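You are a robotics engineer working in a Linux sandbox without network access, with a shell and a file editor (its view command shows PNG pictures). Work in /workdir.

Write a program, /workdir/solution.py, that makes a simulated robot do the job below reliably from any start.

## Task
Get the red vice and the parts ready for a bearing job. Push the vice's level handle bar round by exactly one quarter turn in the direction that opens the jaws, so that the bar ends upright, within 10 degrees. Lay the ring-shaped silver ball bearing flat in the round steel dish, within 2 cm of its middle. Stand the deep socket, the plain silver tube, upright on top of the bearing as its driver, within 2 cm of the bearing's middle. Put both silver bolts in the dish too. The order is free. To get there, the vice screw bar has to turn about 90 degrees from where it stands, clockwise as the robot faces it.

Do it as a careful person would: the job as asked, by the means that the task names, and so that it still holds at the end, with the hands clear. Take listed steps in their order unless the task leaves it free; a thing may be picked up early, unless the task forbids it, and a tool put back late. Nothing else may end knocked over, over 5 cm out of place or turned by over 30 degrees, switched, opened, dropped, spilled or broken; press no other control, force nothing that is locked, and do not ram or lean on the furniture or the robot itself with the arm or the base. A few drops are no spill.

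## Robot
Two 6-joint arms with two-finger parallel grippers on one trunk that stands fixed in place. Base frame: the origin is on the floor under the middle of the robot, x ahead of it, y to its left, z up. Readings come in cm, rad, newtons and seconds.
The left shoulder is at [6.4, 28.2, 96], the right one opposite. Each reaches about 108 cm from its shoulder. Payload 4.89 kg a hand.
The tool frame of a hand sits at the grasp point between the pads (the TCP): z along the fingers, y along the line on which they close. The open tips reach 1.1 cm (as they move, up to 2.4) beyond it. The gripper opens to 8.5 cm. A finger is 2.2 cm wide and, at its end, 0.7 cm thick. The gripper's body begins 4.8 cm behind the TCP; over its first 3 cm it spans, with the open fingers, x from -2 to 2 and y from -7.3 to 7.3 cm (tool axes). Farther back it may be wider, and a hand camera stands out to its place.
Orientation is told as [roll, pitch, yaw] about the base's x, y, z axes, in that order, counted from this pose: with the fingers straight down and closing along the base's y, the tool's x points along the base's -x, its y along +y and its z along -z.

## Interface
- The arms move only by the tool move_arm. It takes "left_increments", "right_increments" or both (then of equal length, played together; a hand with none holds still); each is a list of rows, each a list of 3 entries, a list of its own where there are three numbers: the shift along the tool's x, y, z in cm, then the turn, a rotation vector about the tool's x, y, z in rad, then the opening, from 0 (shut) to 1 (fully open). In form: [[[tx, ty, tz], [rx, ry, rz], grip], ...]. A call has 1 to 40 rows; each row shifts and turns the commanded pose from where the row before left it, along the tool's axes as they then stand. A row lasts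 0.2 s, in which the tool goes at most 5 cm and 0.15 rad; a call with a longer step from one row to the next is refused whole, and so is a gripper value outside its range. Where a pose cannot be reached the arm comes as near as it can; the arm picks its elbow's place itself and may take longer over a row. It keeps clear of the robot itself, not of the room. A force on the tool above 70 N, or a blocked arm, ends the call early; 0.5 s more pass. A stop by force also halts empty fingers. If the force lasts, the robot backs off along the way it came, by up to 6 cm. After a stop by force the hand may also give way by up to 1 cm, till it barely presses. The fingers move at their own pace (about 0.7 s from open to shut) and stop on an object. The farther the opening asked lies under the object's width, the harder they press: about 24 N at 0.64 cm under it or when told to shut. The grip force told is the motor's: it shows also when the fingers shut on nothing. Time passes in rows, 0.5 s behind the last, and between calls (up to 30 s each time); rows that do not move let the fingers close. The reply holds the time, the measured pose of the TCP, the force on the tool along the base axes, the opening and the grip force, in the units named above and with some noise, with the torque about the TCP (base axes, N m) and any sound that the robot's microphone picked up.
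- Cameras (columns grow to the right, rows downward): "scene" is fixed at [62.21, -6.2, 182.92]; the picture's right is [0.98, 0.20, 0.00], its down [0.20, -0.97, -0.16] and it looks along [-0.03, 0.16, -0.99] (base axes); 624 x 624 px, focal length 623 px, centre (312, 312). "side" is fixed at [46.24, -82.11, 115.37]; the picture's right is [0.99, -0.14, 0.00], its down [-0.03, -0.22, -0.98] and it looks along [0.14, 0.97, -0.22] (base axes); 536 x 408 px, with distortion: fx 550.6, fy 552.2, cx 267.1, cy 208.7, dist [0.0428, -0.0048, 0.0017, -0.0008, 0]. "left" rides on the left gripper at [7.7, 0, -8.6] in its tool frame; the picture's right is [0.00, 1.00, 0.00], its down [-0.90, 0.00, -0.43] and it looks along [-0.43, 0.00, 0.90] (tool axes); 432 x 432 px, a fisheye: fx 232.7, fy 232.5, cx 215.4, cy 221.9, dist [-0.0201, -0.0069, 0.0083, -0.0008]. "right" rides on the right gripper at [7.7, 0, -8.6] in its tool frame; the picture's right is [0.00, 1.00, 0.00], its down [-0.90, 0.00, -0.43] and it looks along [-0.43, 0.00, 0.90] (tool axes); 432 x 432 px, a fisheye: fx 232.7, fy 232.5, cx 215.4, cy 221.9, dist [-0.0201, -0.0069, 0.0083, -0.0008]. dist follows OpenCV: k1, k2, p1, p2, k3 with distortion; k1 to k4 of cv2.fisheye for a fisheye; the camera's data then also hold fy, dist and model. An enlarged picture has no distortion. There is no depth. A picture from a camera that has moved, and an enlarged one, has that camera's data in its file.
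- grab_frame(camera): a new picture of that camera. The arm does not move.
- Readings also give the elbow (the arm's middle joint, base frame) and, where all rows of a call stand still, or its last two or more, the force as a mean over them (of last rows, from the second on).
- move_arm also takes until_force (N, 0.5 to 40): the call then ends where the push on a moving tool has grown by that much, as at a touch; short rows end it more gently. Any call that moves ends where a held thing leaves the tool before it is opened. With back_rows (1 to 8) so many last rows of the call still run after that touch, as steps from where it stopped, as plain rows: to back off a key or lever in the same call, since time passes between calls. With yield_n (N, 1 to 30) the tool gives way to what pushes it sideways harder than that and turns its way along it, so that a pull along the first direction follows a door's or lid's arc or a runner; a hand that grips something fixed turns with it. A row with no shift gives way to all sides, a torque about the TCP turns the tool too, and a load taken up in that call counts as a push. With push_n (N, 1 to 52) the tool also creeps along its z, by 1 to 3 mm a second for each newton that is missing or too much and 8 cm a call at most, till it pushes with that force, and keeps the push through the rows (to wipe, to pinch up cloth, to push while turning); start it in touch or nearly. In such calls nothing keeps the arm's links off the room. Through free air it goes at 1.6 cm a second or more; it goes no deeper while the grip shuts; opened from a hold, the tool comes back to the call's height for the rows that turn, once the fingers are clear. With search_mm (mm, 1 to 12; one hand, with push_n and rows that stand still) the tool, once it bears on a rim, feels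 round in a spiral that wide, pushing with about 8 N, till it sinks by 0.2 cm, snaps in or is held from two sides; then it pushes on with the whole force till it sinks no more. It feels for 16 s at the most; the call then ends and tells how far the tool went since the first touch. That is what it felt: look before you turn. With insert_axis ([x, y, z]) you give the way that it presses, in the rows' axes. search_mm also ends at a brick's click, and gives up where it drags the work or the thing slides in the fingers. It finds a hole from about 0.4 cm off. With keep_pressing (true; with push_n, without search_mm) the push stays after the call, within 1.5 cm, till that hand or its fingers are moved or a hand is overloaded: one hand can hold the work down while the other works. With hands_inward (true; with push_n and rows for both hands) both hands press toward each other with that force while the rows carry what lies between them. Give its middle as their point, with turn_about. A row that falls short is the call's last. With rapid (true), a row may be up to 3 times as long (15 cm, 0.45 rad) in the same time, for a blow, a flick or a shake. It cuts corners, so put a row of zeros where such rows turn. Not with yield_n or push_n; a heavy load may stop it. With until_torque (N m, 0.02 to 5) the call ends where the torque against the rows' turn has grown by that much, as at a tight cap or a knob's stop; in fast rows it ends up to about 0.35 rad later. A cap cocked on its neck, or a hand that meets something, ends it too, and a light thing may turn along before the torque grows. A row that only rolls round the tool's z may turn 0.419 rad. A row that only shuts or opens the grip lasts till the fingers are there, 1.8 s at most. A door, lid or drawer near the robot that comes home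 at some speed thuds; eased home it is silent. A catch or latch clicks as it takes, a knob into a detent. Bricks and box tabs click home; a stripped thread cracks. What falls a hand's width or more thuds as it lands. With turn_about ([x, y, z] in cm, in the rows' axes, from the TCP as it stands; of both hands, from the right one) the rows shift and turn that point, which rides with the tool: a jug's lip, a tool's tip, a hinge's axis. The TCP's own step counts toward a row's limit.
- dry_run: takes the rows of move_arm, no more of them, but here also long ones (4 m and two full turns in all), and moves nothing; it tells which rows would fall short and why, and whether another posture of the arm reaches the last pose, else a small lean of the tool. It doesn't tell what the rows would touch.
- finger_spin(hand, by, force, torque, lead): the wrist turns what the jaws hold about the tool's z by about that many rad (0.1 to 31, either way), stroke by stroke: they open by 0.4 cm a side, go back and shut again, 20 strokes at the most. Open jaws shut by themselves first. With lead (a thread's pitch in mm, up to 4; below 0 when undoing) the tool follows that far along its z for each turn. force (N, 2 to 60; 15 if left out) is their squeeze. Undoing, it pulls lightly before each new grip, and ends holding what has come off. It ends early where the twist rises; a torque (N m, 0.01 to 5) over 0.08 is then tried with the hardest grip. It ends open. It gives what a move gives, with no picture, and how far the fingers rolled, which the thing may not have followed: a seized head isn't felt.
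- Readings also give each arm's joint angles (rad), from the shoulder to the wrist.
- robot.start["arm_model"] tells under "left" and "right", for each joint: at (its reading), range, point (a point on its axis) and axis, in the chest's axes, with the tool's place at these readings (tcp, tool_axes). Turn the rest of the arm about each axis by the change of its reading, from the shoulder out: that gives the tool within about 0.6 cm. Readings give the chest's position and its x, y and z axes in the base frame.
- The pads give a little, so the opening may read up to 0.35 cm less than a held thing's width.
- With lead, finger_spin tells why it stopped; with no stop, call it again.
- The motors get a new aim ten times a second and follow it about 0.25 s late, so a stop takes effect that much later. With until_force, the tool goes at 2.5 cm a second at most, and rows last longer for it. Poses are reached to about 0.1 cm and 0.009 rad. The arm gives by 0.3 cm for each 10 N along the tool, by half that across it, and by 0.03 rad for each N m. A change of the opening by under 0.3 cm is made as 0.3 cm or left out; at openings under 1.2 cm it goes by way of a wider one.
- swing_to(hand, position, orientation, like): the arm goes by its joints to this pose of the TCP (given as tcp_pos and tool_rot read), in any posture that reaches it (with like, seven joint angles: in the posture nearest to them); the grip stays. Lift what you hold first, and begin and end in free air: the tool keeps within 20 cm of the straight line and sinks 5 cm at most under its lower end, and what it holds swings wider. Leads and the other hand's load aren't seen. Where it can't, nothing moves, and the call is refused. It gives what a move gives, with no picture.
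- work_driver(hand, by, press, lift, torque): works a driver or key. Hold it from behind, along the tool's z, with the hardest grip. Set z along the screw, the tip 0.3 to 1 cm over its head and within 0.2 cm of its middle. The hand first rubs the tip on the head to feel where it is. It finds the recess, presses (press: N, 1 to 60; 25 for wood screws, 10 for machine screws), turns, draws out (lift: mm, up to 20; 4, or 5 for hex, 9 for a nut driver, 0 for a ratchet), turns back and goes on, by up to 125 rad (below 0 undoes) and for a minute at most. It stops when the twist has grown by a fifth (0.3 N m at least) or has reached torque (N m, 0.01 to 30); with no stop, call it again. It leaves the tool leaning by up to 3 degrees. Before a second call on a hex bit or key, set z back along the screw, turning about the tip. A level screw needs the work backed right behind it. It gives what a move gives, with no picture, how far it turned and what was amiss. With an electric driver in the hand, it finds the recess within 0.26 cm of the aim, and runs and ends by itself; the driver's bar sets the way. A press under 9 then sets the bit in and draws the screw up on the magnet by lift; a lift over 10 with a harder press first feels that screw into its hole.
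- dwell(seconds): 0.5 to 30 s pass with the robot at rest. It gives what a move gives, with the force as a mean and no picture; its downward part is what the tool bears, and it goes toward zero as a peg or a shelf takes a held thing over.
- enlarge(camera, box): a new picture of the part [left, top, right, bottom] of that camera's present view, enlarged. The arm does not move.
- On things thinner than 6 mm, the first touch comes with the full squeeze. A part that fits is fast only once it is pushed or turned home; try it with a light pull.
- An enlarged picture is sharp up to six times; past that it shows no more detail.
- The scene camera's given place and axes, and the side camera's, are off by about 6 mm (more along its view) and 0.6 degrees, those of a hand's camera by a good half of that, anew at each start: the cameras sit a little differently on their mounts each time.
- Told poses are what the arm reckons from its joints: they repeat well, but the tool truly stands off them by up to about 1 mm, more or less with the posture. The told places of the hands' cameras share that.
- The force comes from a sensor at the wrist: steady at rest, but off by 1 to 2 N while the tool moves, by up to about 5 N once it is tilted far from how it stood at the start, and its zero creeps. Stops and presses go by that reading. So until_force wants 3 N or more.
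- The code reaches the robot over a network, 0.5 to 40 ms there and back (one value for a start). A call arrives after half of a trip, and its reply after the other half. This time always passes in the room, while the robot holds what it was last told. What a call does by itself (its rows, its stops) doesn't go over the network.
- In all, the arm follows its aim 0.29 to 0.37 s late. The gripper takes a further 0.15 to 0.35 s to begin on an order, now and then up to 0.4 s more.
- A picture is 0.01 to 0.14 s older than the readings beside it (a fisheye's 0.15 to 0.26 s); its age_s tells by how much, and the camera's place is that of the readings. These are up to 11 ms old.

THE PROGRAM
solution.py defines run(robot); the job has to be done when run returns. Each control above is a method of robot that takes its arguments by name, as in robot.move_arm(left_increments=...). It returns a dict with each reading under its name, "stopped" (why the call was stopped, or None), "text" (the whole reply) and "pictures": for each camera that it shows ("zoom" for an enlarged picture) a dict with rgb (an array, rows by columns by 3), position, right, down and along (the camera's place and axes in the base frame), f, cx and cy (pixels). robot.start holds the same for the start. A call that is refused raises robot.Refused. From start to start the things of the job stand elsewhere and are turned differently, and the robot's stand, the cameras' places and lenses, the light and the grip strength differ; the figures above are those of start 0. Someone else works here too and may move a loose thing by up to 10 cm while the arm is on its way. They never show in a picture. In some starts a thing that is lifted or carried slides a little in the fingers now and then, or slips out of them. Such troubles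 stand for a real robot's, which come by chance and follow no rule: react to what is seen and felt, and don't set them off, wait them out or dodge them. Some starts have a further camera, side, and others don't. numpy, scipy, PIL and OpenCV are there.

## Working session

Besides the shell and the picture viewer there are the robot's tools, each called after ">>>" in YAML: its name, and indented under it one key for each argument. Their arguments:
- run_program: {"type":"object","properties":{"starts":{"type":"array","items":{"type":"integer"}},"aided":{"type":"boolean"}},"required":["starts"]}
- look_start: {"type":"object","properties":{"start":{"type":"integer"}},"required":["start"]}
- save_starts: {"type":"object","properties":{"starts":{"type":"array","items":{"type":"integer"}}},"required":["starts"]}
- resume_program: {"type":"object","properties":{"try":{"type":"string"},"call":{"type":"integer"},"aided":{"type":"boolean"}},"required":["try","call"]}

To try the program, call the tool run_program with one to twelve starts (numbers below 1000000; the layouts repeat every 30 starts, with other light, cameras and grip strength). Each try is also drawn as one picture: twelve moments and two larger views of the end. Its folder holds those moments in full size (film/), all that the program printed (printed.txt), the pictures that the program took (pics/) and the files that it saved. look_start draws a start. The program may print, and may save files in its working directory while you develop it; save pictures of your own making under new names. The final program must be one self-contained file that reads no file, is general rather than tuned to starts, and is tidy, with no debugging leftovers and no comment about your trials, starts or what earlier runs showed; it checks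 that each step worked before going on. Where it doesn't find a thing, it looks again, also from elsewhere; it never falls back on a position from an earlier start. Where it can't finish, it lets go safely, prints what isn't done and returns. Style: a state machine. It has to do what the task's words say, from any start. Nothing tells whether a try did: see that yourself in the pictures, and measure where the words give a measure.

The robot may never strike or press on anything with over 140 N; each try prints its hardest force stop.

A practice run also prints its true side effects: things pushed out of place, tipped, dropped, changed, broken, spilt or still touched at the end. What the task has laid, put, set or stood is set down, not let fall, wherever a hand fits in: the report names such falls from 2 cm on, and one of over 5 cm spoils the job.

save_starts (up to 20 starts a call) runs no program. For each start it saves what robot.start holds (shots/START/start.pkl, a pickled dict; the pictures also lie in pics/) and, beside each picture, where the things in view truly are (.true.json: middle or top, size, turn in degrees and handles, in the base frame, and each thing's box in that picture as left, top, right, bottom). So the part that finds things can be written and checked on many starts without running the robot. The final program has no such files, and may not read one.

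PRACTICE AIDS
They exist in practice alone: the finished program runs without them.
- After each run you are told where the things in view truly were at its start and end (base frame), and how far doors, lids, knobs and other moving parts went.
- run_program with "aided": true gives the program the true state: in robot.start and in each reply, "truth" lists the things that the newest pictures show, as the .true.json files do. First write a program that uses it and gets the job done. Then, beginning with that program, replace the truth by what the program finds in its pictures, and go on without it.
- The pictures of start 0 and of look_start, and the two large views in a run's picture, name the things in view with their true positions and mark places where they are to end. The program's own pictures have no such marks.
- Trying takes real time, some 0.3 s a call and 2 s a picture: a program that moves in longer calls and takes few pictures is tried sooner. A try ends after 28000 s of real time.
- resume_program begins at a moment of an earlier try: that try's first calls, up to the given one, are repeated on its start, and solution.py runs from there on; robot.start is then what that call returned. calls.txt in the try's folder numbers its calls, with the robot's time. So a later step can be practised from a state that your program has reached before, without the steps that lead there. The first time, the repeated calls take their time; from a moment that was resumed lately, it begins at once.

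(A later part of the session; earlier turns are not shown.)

>>> run_program:
  starts: [150,153,154,158,159,177,179,161]
  aided: true

```text
start 150: the program ran to its end; ended at 376 s after 186 calls; force stops 0; side effects: none; picture: runs/032_start150/film.png
truly, at the start (base frame, cm): vice screw bar middle [55.0, 12.0, 84.6], turned to 0.0 degrees (shut 0.0, open 200.0); ball bearing race middle [68.1, -7.2, 80.6], turned 40.0 degrees; steel parts dish middle [83.2, 12.7, 82.1], turned 3.0 degrees; deep socket middle [67.8, -16.7, 83.0], turned -99.0 degrees; bolt middle [83.9, -11.2, 80.9], turned 125.0 degrees; bolt middle [90.3, -2.1, 80.9], turned 108.0 degrees; bench grinder plug middle [64.9, 29.5, 88.5], turned 90.0 degrees; vice jaw middle [62.5, 12.0, 87.0], slid to 0.0 (shut 0.0, open 8.0); bench grinder cord middle [71.3, 33.9, 81.2]; bench grinder wheels middle [83.0, 50.0, 92.5], turned to 0.0 degrees (shut 0.0, open 180.0)
truly, at the end (base frame, cm): vice screw bar middle [54.8, 12.0, 84.6], turned to 90.1 degrees (shut 0.0, open 200.0); ball bearing race middle [83.3, 13.0, 82.0], turned 114.0 degrees; steel parts dish middle [83.2, 12.7, 82.1], turned 3.0 degrees; deep socket middle [83.5, 13.0, 85.6], turned -82.0 degrees; bolt middle [80.3, 11.0, 82.3], turned 120.0 degrees; bolt middle [86.6, 14.5, 82.3], turned 122.0 degrees; bench grinder plug middle [64.9, 29.5, 88.5], turned 90.0 degrees
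truly, parts that move: vice screw bar turns from 0 (shut) to 200 (open) degrees: 0 at the start, 0 to 90.1 on the way, 90.1 at the end; vice jaw slides from 0 (shut) to 80 (open) mm: 0 at the start, 0 to 1.5 on the way, 1.5 at the end; bench grinder wheels turns from 0 (shut) to 180 (open) degrees: 0 at the start, 0 to 0 on the way, 0 at the end; shop scale tare button slides from 0 (shut) to 2 (open) mm: -0 at the start, -0 to -0 on the way, -0 at the end
The job is done.

start 153: the program ran to its end; ended at 485 s after 236 calls; force stops 0; side effects: none; picture: runs/032_start153/film.png
truly, at the start (base frame, cm): vice screw bar middle [55.0, 7.0, 84.6], turned to 0.0 degrees (shut 0.0, open 200.0); ball bearing race middle [73.1, -31.2, 80.6], turned -21.0 degrees; steel parts dish middle [89.5, 21.0, 82.1], turned 107.0 degrees; deep socket middle [82.7, -26.6, 83.0], turned -86.0 degrees; bolt middle [82.9, -9.5, 80.9], turned 36.0 degrees; bolt middle [72.6, -11.3, 80.9], turned 65.0 degrees; bench grinder plug middle [64.8, 24.5, 88.5], turned 90.0 degrees; vice jaw middle [62.5, 7.0, 87.0], slid to 0.0 (shut 0.0, open 8.0); bench grinder cord middle [71.3, 28.9, 81.2]
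truly, at the end (base frame, cm): vice screw bar middle [54.8, 7.0, 84.6], turned to 90.6 degrees (shut 0.0, open 200.0); ball bearing race middle [89.5, 21.1, 82.0], turned 94.0 degrees; steel parts dish middle [89.5, 21.0, 82.1], turned 107.0 degrees; deep socket middle [89.6, 21.0, 85.6], turned -101.0 degrees; bolt middle [87.6, 17.7, 82.3], turned -33.0 degrees; bolt middle [91.4, 24.0, 82.2], turned 152.0 degrees; bench grinder plug middle [64.8, 24.5, 88.5], turned 90.0 degrees
truly, parts that move: vice screw bar turns from 0 (shut) to 200 (open) degrees: 0 at the start, 0 to 90.6 on the way, 90.6 at the end; vice jaw slides from 0 (shut) to 80 (open) mm: 0 at the start, 0 to 1.5 on the way, 1.5 at the end; bench grinder wheels turns from 0 (shut) to 180 (open) degrees: 0 at the start, 0 to 0 on the way, 0 at the end; shop scale tare button slides from 0 (shut) to 2 (open) mm: -0 at the start, -0 to -0 on the way, -0 at the end
The job is done.

start 154: the program ran to its end; ended at 461 s after 227 calls; force stops 0; side effects: none; picture: runs/032_start154/film.png
truly, at the start (base frame, cm): vice screw bar middle [55.0, 7.0, 84.6], turned to 0.0 degrees (shut 0.0, open 200.0); ball bearing race middle [85.5, -28.9, 80.6], turned -19.0 degrees; steel parts dish middle [86.1, 5.1, 82.1], turned 101.0 degrees; deep socket middle [84.4, -15.2, 83.0], turned 89.0 degrees; bolt middle [94.7, -16.5, 80.9], turned -39.0 degrees; bolt middle [67.4, -5.0, 80.9], turned -45.0 degrees; bench grinder plug middle [64.8, 24.5, 88.5], turned 90.0 degrees; vice jaw middle [62.5, 7.0, 87.0], slid to 0.0 (shut 0.0, open 8.0); bench grinder cord middle [71.3, 28.9, 81.2]; bench grinder wheels middle [83.0, 45.0, 92.5], turned to 0.0 degrees (shut 0.0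, open 180.0)
truly, at the end (base frame, cm): vice screw bar middle [54.8, 7.0, 84.6], turned to 89.4 degrees (shut 0.0, open 200.0); ball bearing race middle [86.1, 5.0, 82.0], turned -33.0 degrees; steel parts dish middle [86.1, 5.1, 82.1], turned 101.0 degrees; deep socket middle [86.2, 5.0, 85.6], turned 96.0 degrees; bolt middle [82.9, 5.1, 82.0], turned -86.0 degrees; bolt middle [89.4, 4.2, 82.3], turned -106.0 degrees; bench grinder plug middle [64.8, 24.5, 88.5], turned 90.0 degrees
truly, parts that move: vice screw bar turns from 0 (shut) to 200 (open) degrees: 0 at the start, 0 to 89.4 on the way, 89.4 at the end; vice jaw slides from 0 (shut) to 80 (open) mm: 0 at the start, 0 to 1.5 on the way, 1.5 at the end; bench grinder wheels turns from 0 (shut) to 180 (open) degrees: 0 at the start, 0 to 0 on the way, 0 at the end; shop scale tare button slides from 0 (shut) to 2 (open) mm: -0 at the start, -0 to -0 on the way, -0 at the end
The job is done.

start 158: the program ran to its end; ended at 522 s after 250 calls; force stops 0; side effects: none; picture: runs/032_start158/film.png
truly, at the start (base frame, cm): vice screw bar middle [55.0, 12.0, 84.6], turned to 0.0 degrees (shut 0.0, open 200.0); ball bearing race middle [77.0, -16.0, 80.6], turned -124.0 degrees; steel parts dish middle [86.1, 13.6, 82.1], turned -26.0 degrees; deep socket middle [71.3, 0.5, 83.0], turned -156.0 degrees; bolt middle [67.8, -6.6, 80.9], turned -46.0 degrees; bolt middle [75.8, -25.2, 80.9], turned -64.0 degrees; bench grinder plug middle [64.9, 29.5, 88.5], turned 90.0 degrees; vice jaw middle [62.5, 12.0, 87.0], slid to 0.0 (shut 0.0, open 8.0); bench grinder cord middle [71.3, 33.9, 81.2]; bench grinder wheels middle [83.0, 50.0, 92.5], turned to 0.0 degrees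 (shut 0.0, open 180.0)
truly, at the end (base frame, cm): vice screw bar middle [54.8, 12.0, 84.6], turned to 89.4 degrees (shut 0.0, open 200.0); ball bearing race middle [86.0, 13.4, 82.0], turned -49.0 degrees; steel parts dish middle [86.1, 13.6, 82.1], turned -26.0 degrees; deep socket middle [86.0, 13.3, 85.6], turned 9.0 degrees; bolt middle [83.4, 10.9, 82.3], turned -45.0 degrees; bolt middle [89.2, 15.4, 82.3], turned -59.0 degrees; bench grinder plug middle [64.9, 29.5, 88.5], turned 90.0 degrees
truly, parts that move: vice screw bar turns from 0 (shut) to 200 (open) degrees: 0 at the start, 0 to 89.4 on the way, 89.4 at the end; vice jaw slides from 0 (shut) to 80 (open) mm: 0 at the start, 0 to 1.5 on the way, 1.5 at the end; bench grinder wheels turns from 0 (shut) to 180 (open) degrees: 0 at the start, 0 to 0 on the way, 0 at the end; shop scale tare button slides from 0 (shut) to 2 (open) mm: -0 at the start, -0 to -0 on the way, -0 at the end
The job is done.

start 159: the program ran to its end; ended at 347 s after 173 calls; force stops 0; side effects: none; picture: runs/032_start159/film.png
truly, at the start (base frame, cm): vice screw bar middle [55.0, 7.0, 84.6], turned to 0.0 degrees (shut 0.0, open 200.0); ball bearing race middle [89.4, -28.6, 80.6], turned -44.0 degrees; steel parts dish middle [84.7, 6.4, 82.1], turned -59.0 degrees; deep socket middle [84.1, -11.9, 83.0], turned 97.0 degrees; bolt middle [92.2, -10.2, 80.9], turned -157.0 degrees; bolt middle [78.4, -11.8, 80.9], turned 179.0 degrees; bench grinder plug middle [64.8, 24.5, 88.5], turned 90.0 degrees; vice jaw middle [62.5, 7.0, 87.0], slid to 0.0 (shut 0.0, open 8.0); bench grinder cord middle [71.3, 28.9, 81.2]; bench grinder wheels middle [83.0, 45.0, 92.5], turned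 to 0.0 degrees (shut 0.0, open 180.0)
truly, at the end (base frame, cm): vice screw bar middle [54.8, 7.0, 84.6], turned to 90.4 degrees (shut 0.0, open 200.0); ball bearing race middle [84.6, 6.2, 82.0], turned 52.0 degrees; steel parts dish middle [84.7, 6.4, 82.1], turned -59.0 degrees; deep socket middle [84.6, 6.4, 85.6], turned 83.0 degrees; bolt middle [85.6, 3.2, 82.3], turned -164.0 degrees; bolt middle [83.8, 10.0, 82.3], turned -166.0 degrees; bench grinder plug middle [64.8, 24.5, 88.5], turned 90.0 degrees
truly, parts that move: vice screw bar turns from 0 (shut) to 200 (open) degrees: 0 at the start, 0 to 90.4 on the way, 90.4 at the end; vice jaw slides from 0 (shut) to 80 (open) mm: 0 at the start, 0 to 1.5 on the way, 1.5 at the end; bench grinder wheels turns from 0 (shut) to 180 (open) degrees: 0 at the start, 0 to 0 on the way, 0 at the end; shop scale tare button slides from 0 (shut) to 2 (open) mm: -0 at the start, -0 to -0 on the way, -0 at the end
The job is done.

start 177: the program ran to its end; ended at 427 s after 201 calls; force stops 0; side effects: none; picture: runs/032_start177/film.png
truly, at the start (base frame, cm): vice screw bar middle [55.0, 12.0, 84.6], turned to 0.0 degrees (shut 0.0, open 200.0); ball bearing race middle [69.0, -5.5, 80.6], turned 17.0 degrees; steel parts dish middle [95.4, 27.3, 82.1], turned 95.0 degrees; deep socket middle [80.9, -25.1, 83.0], turned -172.0 degrees; bolt middle [78.7, 6.0, 80.9], turned 85.0 degrees; bolt middle [75.7, -18.6, 80.9], turned -53.0 degrees; bench grinder plug middle [64.9, 29.5, 88.5], turned 90.0 degrees; vice jaw middle [62.5, 12.0, 87.0], slid to 0.0 (shut 0.0, open 8.0); bench grinder cord middle [71.3, 33.9, 81.2]; bench grinder wheels middle [83.0, 50.0, 92.5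], turned to 0.0 degrees (shut 0.0, open 180.0)
truly, at the end (base frame, cm): vice screw bar middle [54.8, 12.0, 84.6], turned to 90.0 degrees (shut 0.0, open 200.0); ball bearing race middle [95.5, 27.5, 82.0], turned 77.0 degrees; steel parts dish middle [95.4, 27.3, 82.1], turned 95.0 degrees; deep socket middle [95.3, 27.5, 85.6], turned -129.0 degrees; bolt middle [98.2, 30.0, 82.3], turned 127.0 degrees; bolt middle [92.1, 25.2, 82.3], turned -47.0 degrees; bench grinder plug middle [64.9, 29.5, 88.5], turned 90.0 degrees
truly, parts that move: vice screw bar turns from 0 (shut) to 200 (open) degrees: 0 at the start, 0 to 90 on the way, 90 at the end; vice jaw slides from 0 (shut) to 80 (open) mm: 0 at the start, 0 to 1.5 on the way, 1.5 at the end; bench grinder wheels turns from 0 (shut) to 180 (open) degrees: 0 at the start, 0 to 0 on the way, 0 at the end; shop scale tare button slides from 0 (shut) to 2 (open) mm: -0 at the start, -0 to -0 on the way, -0 at the end
The job is done.

start 179: the program ran to its end; ended at 384 s after 191 calls; force stops 0; side effects: none; picture: runs/032_start179/film.png
truly, at the start (base frame, cm): vice screw bar middle [55.0, 17.0, 84.6], turned to 0.0 degrees (shut 0.0, open 200.0); ball bearing race middle [67.3, -10.9, 80.6], turned 35.0 degrees; steel parts dish middle [83.2, 16.9, 82.1], turned -23.0 degrees; deep socket middle [86.1, 1.6, 83.0], turned -123.0 degrees; bolt middle [86.6, -9.3, 80.9], turned 69.0 degrees; bolt middle [81.2, -19.9, 80.9], turned -170.0 degrees; bench grinder plug middle [64.8, 34.5, 88.5], turned 90.0 degrees; vice jaw middle [62.5, 17.0, 87.0], slid to 0.0 (shut 0.0, open 8.0); bench grinder cord middle [71.3, 38.9, 81.2]
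truly, at the end (base frame, cm): vice screw bar middle [54.8, 17.0, 84.6], turned to 92.0 degrees (shut 0.0, open 200.0); ball bearing race middle [83.1, 16.8, 82.0], turned 94.0 degrees; steel parts dish middle [83.2, 16.9, 82.1], turned -23.0 degrees; deep socket middle [83.1, 16.8, 85.6], turned -127.0 degrees; bolt middle [86.8, 17.8, 82.3], turned 105.0 degrees; bolt middle [79.7, 16.8, 82.3], turned 86.0 degrees; bench grinder plug middle [64.8, 34.5, 88.5], turned 90.0 degrees
truly, parts that move: vice screw bar turns from 0 (shut) to 200 (open) degrees: 0 at the start, 0 to 92 on the way, 92 at the end; vice jaw slides from 0 (shut) to 80 (open) mm: 0 at the start, 0 to 1.5 on the way, 1.5 at the end; bench grinder wheels turns from 0 (shut) to 180 (open) degrees: 0 at the start, 0 to 0 on the way, 0 at the end; shop scale tare button slides from 0 (shut) to 2 (open) mm: -0 at the start, -0 to -0 on the way, -0 at the end
The job is done.

start 161: the program ran to its end; ended at 506 s after 243 calls; force stops 0; side effects: none; picture: runs/032_start161/film.png
truly, at the start (base frame, cm): vice screw bar middle [55.0, 12.0, 84.6], turned to 0.0 degrees (shut 0.0, open 200.0); ball bearing race middle [92.5, -6.8, 80.6], turned 53.0 degrees; steel parts dish middle [85.2, 15.8, 82.1], turned -127.0 degrees; deep socket middle [89.9, -22.7, 83.0], turned -130.0 degrees; bolt middle [90.3, 0.9, 80.9], turned 47.0 degrees; bolt middle [62.1, -22.8, 80.7], turned -6.0 degrees; bench grinder plug middle [64.9, 29.5, 88.5], turned 90.0 degrees; vice jaw middle [62.5, 12.0, 87.0], slid to 0.0 (shut 0.0, open 8.0); bench grinder cord middle [71.3, 33.9, 81.2]; bench grinder wheels middle [83.0, 50.0, 92.5], turned to 0.0 degrees (shut 0.0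, open 180.0)
truly, at the end (base frame, cm): vice screw bar middle [54.8, 12.0, 84.6], turned to 89.6 degrees (shut 0.0, open 200.0); ball bearing race middle [85.2, 16.0, 82.0], turned 53.0 degrees; steel parts dish middle [85.2, 15.8, 82.1], turned -127.0 degrees; deep socket middle [85.2, 15.9, 85.6], turned -98.0 degrees; bolt middle [89.0, 15.7, 82.3], turned 85.0 degrees; bolt middle [81.4, 14.5, 82.3], turned -73.0 degrees; bench grinder plug middle [64.9, 29.5, 88.5], turned 90.0 degrees
truly, parts that move: vice screw bar turns from 0 (shut) to 200 (open) degrees: 0 at the start, 0 to 89.6 on the way, 89.6 at the end; vice jaw slides from 0 (shut) to 80 (open) mm: 0 at the start, 0 to 1.5 on the way, 1.5 at the end; bench grinder wheels turns from 0 (shut) to 180 (open) degrees: 0 at the start, 0 to 0 on the way, 0 at the end; shop scale tare button slides from 0 (shut) to 2 (open) mm: -0 at the start, -0 to -0 on the way, -0 at the end
The job is done.
```

```bash
cd /workdir && python dev/brief.py '032_*' | sed 's/.*turn_bar>turn_bar//'
```

```text
 | l bolt DISH 2.0 <INJ ['socket', np.int64(0), 11.322194116624056]> T0.8 | l bolt DISH 1.4 grasp>survey | l bolt DISH 1.2 T0.84 | l bearing DISH 0.6 T0.85 | l socket DISH 0.1 <DROP [78.25, 2.63, 91.41]> | l socket DISH 0.3 T0.9 choose>finish finish>None[376 cpu 62]
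    The job is done.
 | l bolt DISH 1.5 <INJ ['socket', np.int64(0), 10.913246627509714]> T1.22 | l bolt DISH 1.4 <slip> | l bolt DISH 1.4 T0.95 | l bearing DISH 2.2 <slip> | l bearing DISH 1.1 T0.92 | l socket DISH 3.3 <DROP [87.98, 10.57, 91.76]> | r socket~ bench 2.2 T2.38 | l socket DISH 0.0 T1.03 choose>finish finish>None[484 cpu 96]
    The job is done.
 | r bolt DISH 2.0 <INJ ['socket', np.int64(0), 14.659761315455022]> T0.76 | r bolt DISH 1.9 <slip> | r bolt bench 2.2 <slip> | l bolt DISH 1.4 T0.91 | r bearing DISH 1.0 T0.92 | r socket DISH 0.4 <DROP [84.74, -9.34, 88.26]> | l socket DISH 0.7 T2.92 choose>finish finish>None[461 cpu 98]
    The job is done.
 | l bolt DISH 1.9 <INJ ['socket', np.int64(0), 15.237110155524391]> T0.99 | l bolt DISH 1.4 T0.75 | l bearing DISH 0.7 T0.86 | l socket DISH 0.1 <DROP [74.94, 3.7, 89.81]> | r socket~ bench 0.5 approach>choose | l socket~ bench 0.9 T2.17 | r socket~ bench 0.3 T2.24 | l socket DISH 0.0 T0.9 choose>finish finish>None[522 cpu 129]
    The job is done.
 | r bolt DISH 1.3 <INJ ['socket', np.int64(0), 8.637186262569644]> T0.95 | r bolt DISH 1.4 T1.07 | r bearing DISH 2.5 T0.99 | l socket DISH 0.7 <DROP [84.42, -1.81, 92.02]> | l socket DISH 0.4 T0.94 choose>finish finish>None[346 cpu 52]
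    The job is done.
 | r bolt DISH 2.1 <INJ ['socket', np.int64(0), 10.90764594852498]> T0.77 | l bolt DISH 1.3 T1.19 | r bearing DISH 2.4 T0.91 | r socket DISH 1.6 <DROP [86.57, 5.28, 91.78]> | l socket~ bench 1.5 approach>choose | l socket~ bench 0.9 T2.08 | r socket~ bench 0.6 T2.09 | l socket DISH 0.0 T0.9 choose>finish finish>None[505 cpu 113]
    The job is done.
 | l bolt DISH 3.4 <INJ ['socket', np.int64(0), 9.482725341914671]> T0.65 | l bolt DISH 2.1 grasp>survey | l bolt DISH 1.8 T0.78 | l bearing DISH 1.5 T0.86 | l socket DISH 1.8 <DROP [92.92, 18.54, 92.11]> | l socket DISH 5.4 T0.85 choose>finish finish>None[406 cpu 93]
    The job is done.
 | r bolt DISH 1.9 grasp>survey | l bolt DISH 1.6 <INJ ['socket', np.int64(0), 11.772323462951956]> T0.84 | l bolt DISH 2.7 T0.91 | l bearing DISH 0.6 T0.92 | l socket DISH 0.1 <DROP [85.36, 5.28, 91.35]> | l socket DISH 0.1 T0.85 choose>finish finish>None[383 cpu 72]
    The job is done.
```

```bash
cd /workdir && cat src/*.py > solution.py && cp solution.py dev/solution_033.py && python -c "import ast;ast.parse(open('solution.py').read())" && grep -n -i -E "open\(|pickle|truth|debug|trial|start [0-9]|layout|print\(" solution.py; wc -l solution.py; sed -n 340,356p solution.py; ls runs | sed 's/.*start//' | sort -n | uniq | tail -30 | tr '\n' ' '
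```

```text
1381:                print(f"Stopped in state {state.__name__}: {error!r}")
1842:        print("Not done: " + "; ".join(undone) + "." if undone else "The job is done.")
1847 solution.py
        return [ring(end, axis, SOCKET_RADIUS), ring(end, axis, SOCKET_RADIUS - 0.3)], []


@dataclass(eq=False)
class Dish:
    centre: np.ndarray  # of its foot
    score: float = 1.0
    rim_only: bool = False

    def features(self, _eye):
        rim = ring(self.centre + DISH_HEIGHT * UP, UP, DISH_RADIUS - 0.05)
        floor = ring(self.centre + (DISH_FLOOR_HEIGHT - 0.15) * UP, UP, DISH_FLOOR_RADIUS + 0.15)
        return np.array_split(rim, 3) if self.rim_only else [rim, floor], []


@dataclass(eq=False)
class Vice:
109 112 113 126 135 150 151 152 153 154 155 156 157 158 159 160 161 162 163 164 166 167 168 169 170 171 175 176 177 179 
```

>>> run_program:
  starts: [315,316,317,318,319,320,321,322,323,324,325,326]

```text
start 315: the program ran to its end; ended at 450 s after 179 calls; force stops 0; side effects: none; picture: runs/033_start315/film.png
truly, at the start (base frame, cm): vice screw bar middle [55.0, 7.0, 84.6], turned to 0.0 degrees (shut 0.0, open 200.0); ball bearing race middle [78.2, -14.5, 80.6], turned -104.0 degrees; steel parts dish middle [100.0, 18.7, 82.1], turned -92.0 degrees; deep socket middle [68.4, -5.3, 83.0], turned 121.0 degrees; bolt middle [86.2, -7.9, 80.9], turned -151.0 degrees; bolt middle [95.0, -5.9, 80.9], turned -42.0 degrees; bench grinder plug middle [64.8, 24.5, 88.5], turned 90.0 degrees; vice jaw middle [62.5, 7.0, 87.0], slid to 0.0 (shut 0.0, open 8.0); bench grinder cord middle [71.3, 28.9, 81.2]; bench grinder wheels middle [83.0, 45.0, 92.5], turned to 0.0 degrees (shut 0.0, open 180.0)
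truly, at the end (base frame, cm): vice screw bar middle [54.8, 7.0, 84.6], turned to 89.9 degrees (shut 0.0, open 200.0); ball bearing race middle [99.9, 18.5, 82.0], turned -59.0 degrees; steel parts dish middle [100.0, 18.7, 82.1], turned -92.0 degrees; deep socket middle [99.6, 18.4, 85.6], turned 90.0 degrees; bolt middle [99.1, 23.4, 82.3], turned -174.0 degrees; bolt middle [97.4, 17.8, 82.3], turned 104.0 degrees; bench grinder plug middle [64.8, 24.5, 88.5], turned 90.0 degrees
truly, parts that move: vice screw bar turns from 0 (shut) to 200 (open) degrees: 0 at the start, 0 to 89.9 on the way, 89.9 at the end; vice jaw slides from 0 (shut) to 80 (open) mm: 0 at the start, 0 to 1.5 on the way, 1.5 at the end; bench grinder wheels turns from 0 (shut) to 180 (open) degrees: 0 at the start, 0 to 0 on the way, 0 at the end; shop scale tare button slides from 0 (shut) to 2 (open) mm: -0 at the start, -0 to -0 on the way, -0 at the end
The job is done.

start 316: the program ran to its end; ended at 373 s after 187 calls; force stops 0; side effects: none; picture: runs/033_start316/film.png
truly, at the start (base frame, cm): vice screw bar middle [55.0, 12.0, 84.6], turned to 0.0 degrees (shut 0.0, open 200.0); ball bearing race middle [77.7, -12.6, 80.6], turned 159.0 degrees; steel parts dish middle [95.8, 25.2, 82.1], turned -114.0 degrees; deep socket middle [83.0, -0.9, 83.0], turned -26.0 degrees; bolt middle [88.8, 8.1, 80.9], turned 170.0 degrees; bolt middle [86.8, -19.4, 80.9], turned 147.0 degrees; bench grinder plug middle [64.9, 29.5, 88.5], turned 90.0 degrees; vice jaw middle [62.5, 12.0, 87.0], slid to 0.0 (shut 0.0, open 8.0); bench grinder cord middle [71.3, 33.9, 81.2]; bench grinder wheels middle [83.0, 50.0, 92.5], turned to 0.0 degrees (shut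 0.0, open 180.0)
truly, at the end (base frame, cm): vice screw bar middle [54.8, 12.0, 84.6], turned to 91.3 degrees (shut 0.0, open 200.0); ball bearing race middle [95.7, 25.2, 82.0], turned -142.0 degrees; steel parts dish middle [95.8, 25.2, 82.1], turned -114.0 degrees; deep socket middle [95.8, 25.3, 85.6], turned -10.0 degrees; bolt middle [92.6, 23.1, 81.9], turned 121.0 degrees; bolt middle [99.6, 25.4, 82.3], turned -85.0 degrees; bench grinder plug middle [64.9, 29.5, 88.5], turned 90.0 degrees
truly, parts that move: vice screw bar turns from 0 (shut) to 200 (open) degrees: 0 at the start, 0 to 91.3 on the way, 91.3 at the end; vice jaw slides from 0 (shut) to 80 (open) mm: 0 at the start, 0 to 1.5 on the way, 1.5 at the end; bench grinder wheels turns from 0 (shut) to 180 (open) degrees: 0 at the start, 0 to 0 on the way, 0 at the end; shop scale tare button slides from 0 (shut) to 2 (open) mm: -0 at the start, -0 to -0 on the way, -0 at the end
The job is done.

start 317: the program ran to its end; ended at 576 s after 288 calls; force stops 0; side effects: none; picture: runs/033_start317/film.png
truly, at the start (base frame, cm): vice screw bar middle [55.0, 12.0, 84.6], turned to 0.0 degrees (shut 0.0, open 200.0); ball bearing race middle [68.3, -20.6, 80.6], turned -21.0 degrees; steel parts dish middle [89.5, 29.4, 82.1], turned 26.0 degrees; deep socket middle [77.3, -5.5, 83.0], turned 117.0 degrees; bolt middle [83.2, -24.7, 80.9], turned 78.0 degrees; bolt middle [82.2, 4.4, 80.9], turned 12.0 degrees; bench grinder plug middle [64.9, 29.5, 88.5], turned 90.0 degrees; vice jaw middle [62.5, 12.0, 87.0], slid to 0.0 (shut 0.0, open 8.0); bench grinder cord middle [71.3, 33.9, 81.2]; bench grinder wheels middle [83.0, 50.0, 92.5], turned to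 0.0 degrees (shut 0.0, open 180.0)
truly, at the end (base frame, cm): vice screw bar middle [54.8, 12.0, 84.6], turned to 90.7 degrees (shut 0.0, open 200.0); ball bearing race middle [89.6, 29.3, 82.0], turned -21.0 degrees; steel parts dish middle [89.5, 29.4, 82.1], turned 26.0 degrees; deep socket middle [89.6, 29.4, 85.6], turned 117.0 degrees; bolt middle [91.4, 26.5, 82.3], turned 43.0 degrees; bolt middle [87.6, 32.6, 82.3], turned 30.0 degrees; bench grinder plug middle [64.9, 29.5, 88.5], turned 90.0 degrees
truly, parts that move: vice screw bar turns from 0 (shut) to 200 (open) degrees: 0 at the start, 0 to 90.7 on the way, 90.7 at the end; vice jaw slides from 0 (shut) to 80 (open) mm: 0 at the start, 0 to 1.5 on the way, 1.5 at the end; bench grinder wheels turns from 0 (shut) to 180 (open) degrees: 0 at the start, 0 to 0 on the way, 0 at the end; shop scale tare button slides from 0 (shut) to 2 (open) mm: -0 at the start, -0 to -0 on the way, -0 at the end
The job is done.

start 318: the program ran to its end; ended at 423 s after 191 calls; force stops 0; side effects: none; picture: runs/033_start318/film.png
truly, at the start (base frame, cm): vice screw bar middle [55.0, 12.0, 84.6], turned to 0.0 degrees (shut 0.0, open 200.0); ball bearing race middle [90.1, -3.0, 80.6], turned -60.0 degrees; steel parts dish middle [88.1, 25.1, 82.1], turned 120.0 degrees; deep socket middle [71.0, -24.9, 83.0], turned -150.0 degrees; bolt middle [65.1, -8.5, 80.9], turned -170.0 degrees; bolt middle [92.9, -22.1, 80.9], turned -5.0 degrees; bench grinder plug middle [64.9, 29.5, 88.5], turned 90.0 degrees; vice jaw middle [62.5, 12.0, 87.0], slid to 0.0 (shut 0.0, open 8.0); bench grinder cord middle [71.3, 33.9, 81.2]; bench grinder wheels middle [83.0, 50.0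, 92.5], turned to 0.0 degrees (shut 0.0, open 180.0)
truly, at the end (base frame, cm): vice screw bar middle [54.8, 12.0, 84.6], turned to 89.6 degrees (shut 0.0, open 200.0); ball bearing race middle [87.9, 25.1, 82.0], turned 78.0 degrees; steel parts dish middle [88.1, 25.1, 82.1], turned 120.0 degrees; deep socket middle [87.8, 25.0, 85.6], turned -158.0 degrees; bolt middle [87.4, 28.8, 82.3], turned -166.0 degrees; bolt middle [89.2, 21.4, 82.3], turned 15.0 degrees; bench grinder plug middle [64.9, 29.5, 88.5], turned 90.0 degrees
truly, parts that move: vice screw bar turns from 0 (shut) to 200 (open) degrees: 0 at the start, 0 to 89.6 on the way, 89.6 at the end; vice jaw slides from 0 (shut) to 80 (open) mm: 0 at the start, 0 to 1.5 on the way, 1.5 at the end; bench grinder wheels turns from 0 (shut) to 180 (open) degrees: 0 at the start, 0 to 0 on the way, 0 at the end; shop scale tare button slides from 0 (shut) to 2 (open) mm: -0 at the start, -0 to -0 on the way, -0 at the end
The job is done.

start 319: the program ran to its end; ended at 356 s after 176 calls; force stops 0; side effects: none; picture: runs/033_start319/film.png
truly, at the start (base frame, cm): vice screw bar middle [55.0, 17.0, 84.6], turned to 0.0 degrees (shut 0.0, open 200.0); ball bearing race middle [64.1, 4.5, 80.6], turned 178.0 degrees; steel parts dish middle [87.7, 18.7, 82.1], turned -11.0 degrees; deep socket middle [84.5, 4.1, 83.0], turned -80.0 degrees; bolt middle [86.4, -3.2, 80.9], turned -17.0 degrees; bolt middle [79.1, -17.4, 80.9], turned 164.0 degrees; bench grinder plug middle [64.8, 34.5, 88.5], turned 90.0 degrees; vice jaw middle [62.5, 17.0, 87.0], slid to 0.0 (shut 0.0, open 8.0); bench grinder cord middle [71.3, 38.9, 81.2]; bench grinder wheels middle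 [83.0, 55.0, 92.5], turned to 0.0 degrees (shut 0.0, open 180.0)
truly, at the end (base frame, cm): vice screw bar middle [54.8, 17.0, 84.6], turned to 90.4 degrees (shut 0.0, open 200.0); ball bearing race middle [87.6, 18.8, 82.0], turned 148.0 degrees; steel parts dish middle [87.7, 18.7, 82.1], turned -11.0 degrees; deep socket middle [87.6, 18.8, 85.6], turned -81.0 degrees; bolt middle [85.8, 15.3, 82.3], turned -32.0 degrees; bolt middle [88.7, 22.4, 82.3], turned 166.0 degrees; bench grinder plug middle [64.8, 34.5, 88.5], turned 90.0 degrees
truly, parts that move: vice screw bar turns from 0 (shut) to 200 (open) degrees: 0 at the start, 0 to 90.4 on the way, 90.4 at the end; vice jaw slides from 0 (shut) to 80 (open) mm: 0 at the start, 0 to 1.5 on the way, 1.5 at the end; bench grinder wheels turns from 0 (shut) to 180 (open) degrees: 0 at the start, 0 to 0 on the way, 0 at the end; shop scale tare button slides from 0 (shut) to 2 (open) mm: -0 at the start, -0 to -0 on the way, -0 at the end
The job is done.

start 320: the program ran to its end; ended at 413 s after 202 calls; force stops 0; side effects: none; picture: runs/033_start320/film.png
truly, at the start (base frame, cm): vice screw bar middle [55.0, 12.0, 84.6], turned to 0.0 degrees (shut 0.0, open 200.0); ball bearing race middle [88.0, 3.3, 80.6], turned -26.0 degrees; steel parts dish middle [90.3, 32.0, 82.1], turned 133.0 degrees; deep socket middle [74.5, -0.9, 83.0], turned -5.0 degrees; bolt middle [88.0, -20.5, 80.9], turned 167.0 degrees; bolt middle [82.4, 7.2, 80.9], turned 77.0 degrees; bench grinder plug middle [64.8, 29.5, 88.5], turned 90.0 degrees; bench grinder wheels middle [83.0, 50.0, 92.5], turned to 0.0 degrees (shut 0.0, open 180.0); bench grinder cord middle [71.3, 33.9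, 81.2]; vice jaw middle [62.5, 12.0, 87.0], slid to 0.0 (shut 0.0, open 8.0)
truly, at the end (base frame, cm): vice screw bar middle [54.8, 12.0, 84.6], turned to 90.8 degrees (shut 0.0, open 200.0); ball bearing race middle [90.3, 32.1, 82.0], turned -73.0 degrees; steel parts dish middle [90.3, 32.0, 82.1], turned 133.0 degrees; deep socket middle [90.4, 32.0, 85.6], turned -4.0 degrees; bolt middle [93.0, 34.0, 82.3], turned -67.0 degrees; bolt middle [87.7, 29.4, 82.3], turned 135.0 degrees; bench grinder plug middle [64.8, 29.5, 88.5], turned 90.0 degrees
truly, parts that move: vice screw bar turns from 0 (shut) to 200 (open) degrees: 0 at the start, 0 to 90.8 on the way, 90.8 at the end; bench grinder wheels turns from 0 (shut) to 180 (open) degrees: 0 at the start, 0 to 0 on the way, 0 at the end; vice jaw slides from 0 (shut) to 80 (open) mm: 0 at the start, 0 to 1.5 on the way, 1.5 at the end; shop scale tare button slides from 0 (shut) to 2 (open) mm: -0 at the start, -0 to -0 on the way, -0 at the end
The job is done.

start 321: the program ran to its end; ended at 372 s after 186 calls; force stops 0; side effects: none; picture: runs/033_start321/film.png
truly, at the start (base frame, cm): vice screw bar middle [55.0, 7.0, 84.6], turned to 0.0 degrees (shut 0.0, open 200.0); ball bearing race middle [90.0, -27.4, 80.6], turned 26.0 degrees; steel parts dish middle [89.5, -10.5, 82.1], turned -179.0 degrees; deep socket middle [62.3, -8.1, 83.0], turned 140.0 degrees; bolt middle [75.8, -27.7, 80.9], turned -41.0 degrees; bolt middle [61.9, -19.3, 80.9], turned 67.0 degrees; bench grinder plug middle [64.8, 24.5, 88.5], turned 90.0 degrees; vice jaw middle [62.5, 7.0, 87.0], slid to 0.0 (shut 0.0, open 8.0); bench grinder cord middle [71.3, 28.9, 81.2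]
truly, at the end (base frame, cm): vice screw bar middle [54.8, 7.0, 84.6], turned to 89.7 degrees (shut 0.0, open 200.0); ball bearing race middle [89.6, -10.4, 82.0], turned -19.0 degrees; steel parts dish middle [89.5, -10.5, 82.1], turned -178.0 degrees; deep socket middle [89.5, -10.5, 85.6], turned 145.0 degrees; bolt middle [87.0, -7.9, 82.3], turned 47.0 degrees; bolt middle [92.7, -12.3, 82.3], turned 59.0 degrees; bench grinder plug middle [64.8, 24.5, 88.5], turned 90.0 degrees
truly, parts that move: vice screw bar turns from 0 (shut) to 200 (open) degrees: 0 at the start, 0 to 89.7 on the way, 89.7 at the end; vice jaw slides from 0 (shut) to 80 (open) mm: 0 at the start, 0 to 1.5 on the way, 1.5 at the end; bench grinder wheels turns from 0 (shut) to 180 (open) degrees: 0 at the start, 0 to 0 on the way, 0 at the end; shop scale tare button slides from 0 (shut) to 2 (open) mm: -0 at the start, -0 to -0 on the way, -0 at the end
The job is done.

start 322: the program ran to its end; ended at 378 s after 177 calls; force stops 0; side effects: none; picture: runs/033_start322/film.png
truly, at the start (base frame, cm): vice screw bar middle [50.9, -26.9, 84.6], turned to 0.0 degrees (shut 0.0, open 200.0); ball bearing race middle [48.9, -61.8, 80.6], turned -136.0 degrees; steel parts dish middle [89.6, -41.6, 82.1], turned -148.0 degrees; deep socket middle [58.7, -64.8, 83.0], turned 19.0 degrees; bolt middle [63.9, -58.7, 80.9], turned -68.0 degrees; bolt middle [36.7, -58.2, 80.9], turned 133.0 degrees; vice jaw middle [56.2, -32.1, 87.0], slid to 0.0 (shut 0.0, open 8.0); bench grinder plug middle [70.2, -21.5, 88.5], turned 45.0 degrees; bench grinder cord middle [77.9, -22.9, 81.2]
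truly, at the end (base frame, cm): vice screw bar middle [50.8, -26.8, 84.6], turned to 88.7 degrees (shut 0.0, open 200.0); ball bearing race middle [89.4, -41.9, 82.0], turned -76.0 degrees; steel parts dish middle [89.6, -41.6, 82.1], turned -148.0 degrees; deep socket middle [89.4, -41.9, 85.6], turned 20.0 degrees; bolt middle [86.4, -43.5, 82.3], turned -62.0 degrees; bolt middle [92.3, -39.0, 82.3], turned 135.0 degrees
truly, parts that move: vice screw bar turns from 0 (shut) to 200 (open) degrees: 0 at the start, 0 to 88.7 on the way, 88.7 at the end; vice jaw slides from 0 (shut) to 80 (open) mm: 0 at the start, 0 to 1.5 on the way, 1.5 at the end; bench grinder wheels turns from 0 (shut) to 180 (open) degrees: 0 at the start, 0 to 0 on the way, 0 at the end; shop scale tare button slides from 0 (shut) to 2 (open) mm: -0 at the start, -0 to -0 on the way, -0 at the end
The job is done.

start 323: the program ran to its end; ended at 373 s after 168 calls; force stops 0; side effects: none; picture: runs/033_start323/film.png
truly, at the start (base frame, cm): vice screw bar middle [72.0, 15.0, 84.6], turned to 0.0 degrees (shut 0.0, open 200.0); ball bearing race middle [68.7, -6.9, 80.6], turned -175.0 degrees; steel parts dish middle [80.3, -17.6, 82.1], turned -93.0 degrees; deep socket middle [51.8, 0.6, 83.0], turned -162.0 degrees; bolt middle [33.9, -21.5, 80.9], turned 51.0 degrees; bolt middle [45.2, 1.4, 80.9], turned -167.0 degrees; shop scale tare button middle [64.9, -39.0, 86.4], slid to -0.0 (shut 0.0, open 0.2); shop scale middle [50.5, -45.0, 101.0], turned 90.0 degrees; vice jaw middle [72.0, 7.6, 87.0], slid to 0.0 (shut 0.0, open 8.0); pine block middle [87.0, -51.0, 81.7], turned 106.0 degrees; charger power key middle [61.5, -70.2, 91.5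], slid to -0.0 (shut 0.0, open 0.2); bench grinder plug middle [89.5, 5.2, 88.5], turned 0.0 degrees
truly, at the end (base frame, cm): vice screw bar middle [72.0, 15.2, 84.6], turned to 90.5 degrees (shut 0.0, open 200.0); ball bearing race middle [80.4, -17.5, 82.0], turned 26.0 degrees; steel parts dish middle [80.3, -17.6, 82.1], turned -93.0 degrees; deep socket middle [80.3, -17.4, 85.6], turned -157.0 degrees; bolt middle [80.1, -13.8, 82.3], turned -164.0 degrees; bolt middle [81.3, -20.9, 82.3], turned -166.0 degrees; shop scale middle [50.5, -45.0, 101.0], turned 90.0 degrees; shop scale tare button middle [64.9, -39.0, 86.4], slid to -0.0 (shut 0.0, open 0.2)
truly, parts that move: vice screw bar turns from 0 (shut) to 200 (open) degrees: 0 at the start, 0 to 90.5 on the way, 90.5 at the end; shop scale tare button slides from 0 (shut) to 2 (open) mm: -0 at the start, -0 to -0 on the way, -0 at the end; vice jaw slides from 0 (shut) to 80 (open) mm: 0 at the start, 0 to 1.5 on the way, 1.5 at the end; charger power key slides from 0 (shut) to 2 (open) mm: -0 at the start, -0 to -0 on the way, -0 at the end; bench grinder wheels turns from 0 (shut) to 180 (open) degrees: 0 at the start, 0 to 0 on the way, 0 at the end
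The job is done.

start 324: the program ran to its end; ended at 1483 s after 909 calls; force stops 2, the hardest at 71 N; side effects: none; picture: runs/033_start324/film.png
truly, at the start (base frame, cm): vice screw bar middle [55.0, 12.0, 84.6], turned to 0.0 degrees (shut 0.0, open 200.0); ball bearing race middle [84.3, -1.2, 80.6], turned -66.0 degrees; steel parts dish middle [91.6, 27.7, 82.1], turned 159.0 degrees; deep socket middle [61.9, -19.2, 83.0], turned 0.0 degrees; bolt middle [81.2, -26.0, 80.9], turned -65.0 degrees; bolt middle [87.9, -13.6, 80.9], turned -100.0 degrees; bench grinder plug middle [64.9, 29.5, 88.5], turned 90.0 degrees; vice jaw middle [62.5, 12.0, 87.0], slid to 0.0 (shut 0.0, open 8.0); bench grinder cord middle [71.3, 33.9, 81.2]; bench grinder wheels middle [83.0, 50.0, 92.5], turned to 0.0 degrees (shut 0.0, open 180.0)
truly, at the end (base frame, cm): vice screw bar middle [54.8, 12.0, 84.6], turned to 89.5 degrees (shut 0.0, open 200.0); ball bearing race middle [91.7, 27.8, 82.0], turned 48.0 degrees; steel parts dish middle [91.6, 27.7, 82.1], turned 159.0 degrees; deep socket middle [91.7, 27.9, 85.6], turned -4.0 degrees; bolt middle [93.5, 30.9, 82.0], turned -26.0 degrees; bolt middle [96.4, -14.5, 80.9], turned -71.0 degrees; bench grinder plug middle [64.9, 29.5, 88.5], turned 90.0 degrees
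truly, parts that move: vice screw bar turns from 0 (shut) to 200 (open) degrees: 0 at the start, 0 to 89.5 on the way, 89.5 at the end; vice jaw slides from 0 (shut) to 80 (open) mm: 0 at the start, 0 to 1.5 on the way, 1.5 at the end; bench grinder wheels turns from 0 (shut) to 180 (open) degrees: 0 at the start, 0 to 0 on the way, 0 at the end; shop scale tare button slides from 0 (shut) to 2 (open) mm: -0 at the start, -0 to -0 on the way, -0 at the end
Not done: both bolts in the dish.

start 325: the program ran to its end; ended at 528 s after 291 calls; force stops 0; side effects: none; picture: runs/033_start325/film.png
truly, at the start (base frame, cm): vice screw bar middle [55.0, 17.0, 84.6], turned to 0.0 degrees (shut 0.0, open 200.0); ball bearing race middle [94.1, 12.9, 80.6], turned -88.0 degrees; steel parts dish middle [90.3, 28.4, 82.1], turned -47.0 degrees; deep socket middle [74.0, 5.2, 83.0], turned 74.0 degrees; bolt middle [84.4, -19.2, 80.9], turned -37.0 degrees; bolt middle [83.1, -7.6, 80.9], turned 122.0 degrees; bench grinder plug middle [64.9, 34.5, 88.5], turned 90.0 degrees; vice jaw middle [62.5, 17.0, 87.0], slid to 0.0 (shut 0.0, open 8.0); bench grinder cord middle [71.3, 38.9, 81.2]; bench grinder wheels middle [83.0, 55.0, 92.5], turned to 0.0 degrees (shut 0.0, open 180.0)
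truly, at the end (base frame, cm): vice screw bar middle [54.8, 17.0, 84.6], turned to 91.1 degrees (shut 0.0, open 200.0); ball bearing race middle [90.3, 28.4, 82.0], turned -43.0 degrees; steel parts dish middle [90.3, 28.4, 82.1], turned -47.0 degrees; deep socket middle [90.3, 28.3, 85.6], turned 75.0 degrees; bolt middle [87.3, 26.7, 82.2], turned -58.0 degrees; bolt middle [93.6, 30.1, 82.3], turned 120.0 degrees; bench grinder plug middle [64.9, 34.5, 88.5], turned 90.0 degrees
truly, parts that move: vice screw bar turns from 0 (shut) to 200 (open) degrees: 0 at the start, 0 to 91.1 on the way, 91.1 at the end; vice jaw slides from 0 (shut) to 80 (open) mm: 0 at the start, 0 to 1.5 on the way, 1.5 at the end; bench grinder wheels turns from 0 (shut) to 180 (open) degrees: 0 at the start, 0 to 0 on the way, 0 at the end; shop scale tare button slides from 0 (shut) to 2 (open) mm: -0 at the start, -0 to -0 on the way, -0 at the end
The job is done.

start 326: the program ran to its end; ended at 378 s after 190 calls; force stops 0; side effects: none; picture: runs/033_start326/film.png
truly, at the start (base frame, cm): vice screw bar middle [55.0, 17.0, 84.6], turned to 0.0 degrees (shut 0.0, open 200.0); ball bearing race middle [93.3, 2.0, 80.6], turned 155.0 degrees; steel parts dish middle [88.8, 20.4, 82.1], turned 104.0 degrees; deep socket middle [87.2, -9.5, 83.0], turned 157.0 degrees; bolt middle [70.5, -13.6, 80.9], turned -50.0 degrees; bolt middle [61.3, -5.8, 80.9], turned -88.0 degrees; bench grinder plug middle [64.8, 34.5, 88.5], turned 90.0 degrees; vice jaw middle [62.5, 17.0, 87.0], slid to 0.0 (shut 0.0, open 8.0); bench grinder cord middle [71.3, 38.9, 81.2]; bench grinder wheels middle [83.0, 55.0, 92.5], turned to 0.0 degrees (shut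 0.0, open 180.0)
truly, at the end (base frame, cm): vice screw bar middle [54.8, 17.0, 84.6], turned to 91.8 degrees (shut 0.0, open 200.0); ball bearing race middle [88.9, 20.5, 82.0], turned 109.0 degrees; steel parts dish middle [88.8, 20.4, 82.1], turned 104.0 degrees; deep socket middle [88.6, 20.6, 85.6], turned 158.0 degrees; bolt middle [92.3, 21.3, 82.3], turned -75.0 degrees; bolt middle [85.1, 19.5, 82.3], turned -75.0 degrees; bench grinder plug middle [64.8, 34.5, 88.5], turned 90.0 degrees
truly, parts that move: vice screw bar turns from 0 (shut) to 200 (open) degrees: 0 at the start, 0 to 91.8 on the way, 91.8 at the end; vice jaw slides from 0 (shut) to 80 (open) mm: 0 at the start, 0 to 1.5 on the way, 1.5 at the end; bench grinder wheels turns from 0 (shut) to 180 (open) degrees: 0 at the start, 0 to 0 on the way, 0 at the end; shop scale tare button slides from 0 (shut) to 2 (open) mm: -0 at the start, -0 to -0 on the way, -0 at the end
The job is done.
```

View /workdir/runs/033_start324/film.png

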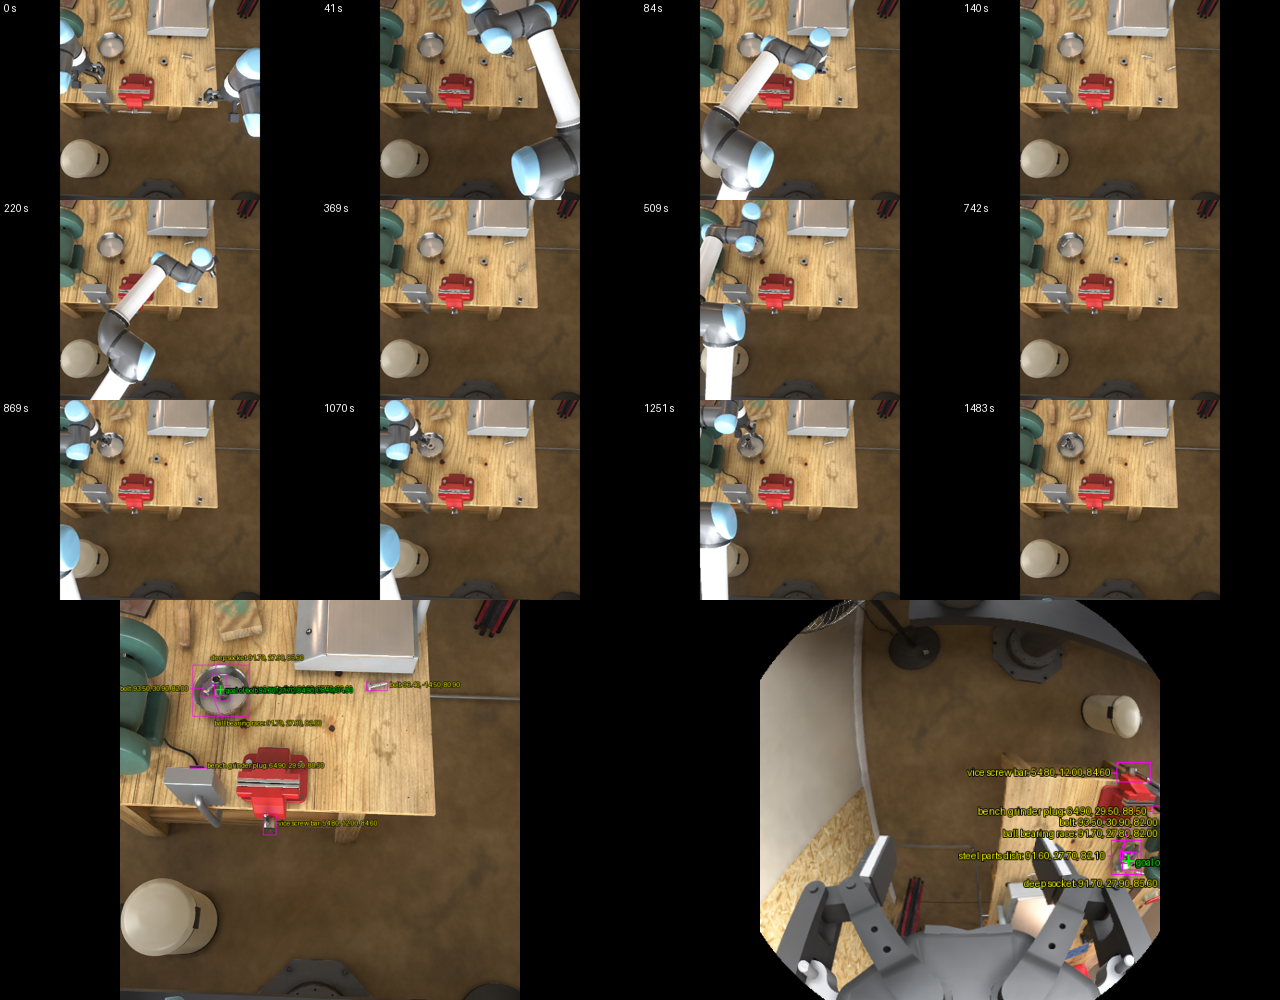

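```bash
cd /workdir && ls runs/033_start324 && ls runs/033_start324/pics | wc -l && ls runs/033_start324/pics | head -8 && head -c 1500 runs/033_start324/calls.txt && grep -n -i -E "stop|force" runs/033_start324/calls.txt | cut -c1-200 | head -60
```

```text
calls.txt
film
film.png
pics
printed.txt
solution.py
1350
000_left.json
000_left.png
000_right.json
000_right.png
000_scene.json
000_scene.png
000_side.json
000_side.png
1 0.3 s grab_frame
2 0.8 s enlarge
3 4.5 s move_arm
4 7.1 s move_arm
5 7.1 s grab_frame
6 8.5 s move_arm
7 11.4 s move_arm
8 11.4 s grab_frame
9 15.0 s move_arm
10 15.0 s grab_frame
11 20.9 s move_arm
12 20.9 s grab_frame
13 24.3 s move_arm
14 24.3 s grab_frame
15 27.0 s move_arm
16 28.4 s move_arm
17 31.2 s move_arm
18 31.2 s grab_frame
19 34.9 s move_arm
20 34.9 s grab_frame
21 40.7 s move_arm
22 40.7 s grab_frame
23 44.1 s move_arm
24 44.2 s grab_frame
25 46.8 s move_arm
26 46.8 s enlarge
27 46.8 s enlarge
28 46.9 s enlarge
29 46.9 s enlarge
30 46.9 s enlarge
31 47.0 s enlarge
32 62.3 s grab_frame
33 62.8 s enlarge
34 63.4 s grab_frame
35 63.6 s enlarge
36 65.3 s enlarge
37 65.6 s enlarge
38 66.8 s enlarge
39 68.7 s enlarge
40 70.4 s enlarge
41 72.2 s enlarge
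42 74.0 s enlarge
43 75.8 s enlarge
44 76.0 s enlarge
45 79.0 s move_arm
46 84.4 s move_arm
47 87.8 s move_arm
48 93.0 s move_arm
49 94.4 s move_arm
50 102.2 s move_arm
51 102.2 s grab_frame
52 102.7 s enlarge
53 103.4 s enlarge
54 107.5 s move_arm
55 109.1 s move_arm
56 111.5 s move_arm
57 111.6 s enlarge
58 115.2 s move_arm
59 116.9 s move_arm
60 119.7 s move_arm
61 126.1 s move_arm
62 127.5 s move_arm
63 129.0 s move_arm
64 130.8 s move_arm
65 133.2 s move_arm
66 133.2 s enlarge
67 136.2 s move_arm
68 140.0 s move_arm
69 140.0 s enlarge
70 140.3 s enlarge
71 141.2 s enlarge
72 142.1 s enlarge
73 143.0 s enlarge
74 143.9 s enlarge
75 157.2 s move_arm
76 162.2 s move_arm
77 162.2 s enlarge
78 164.1 s move_arm
79 168.
```

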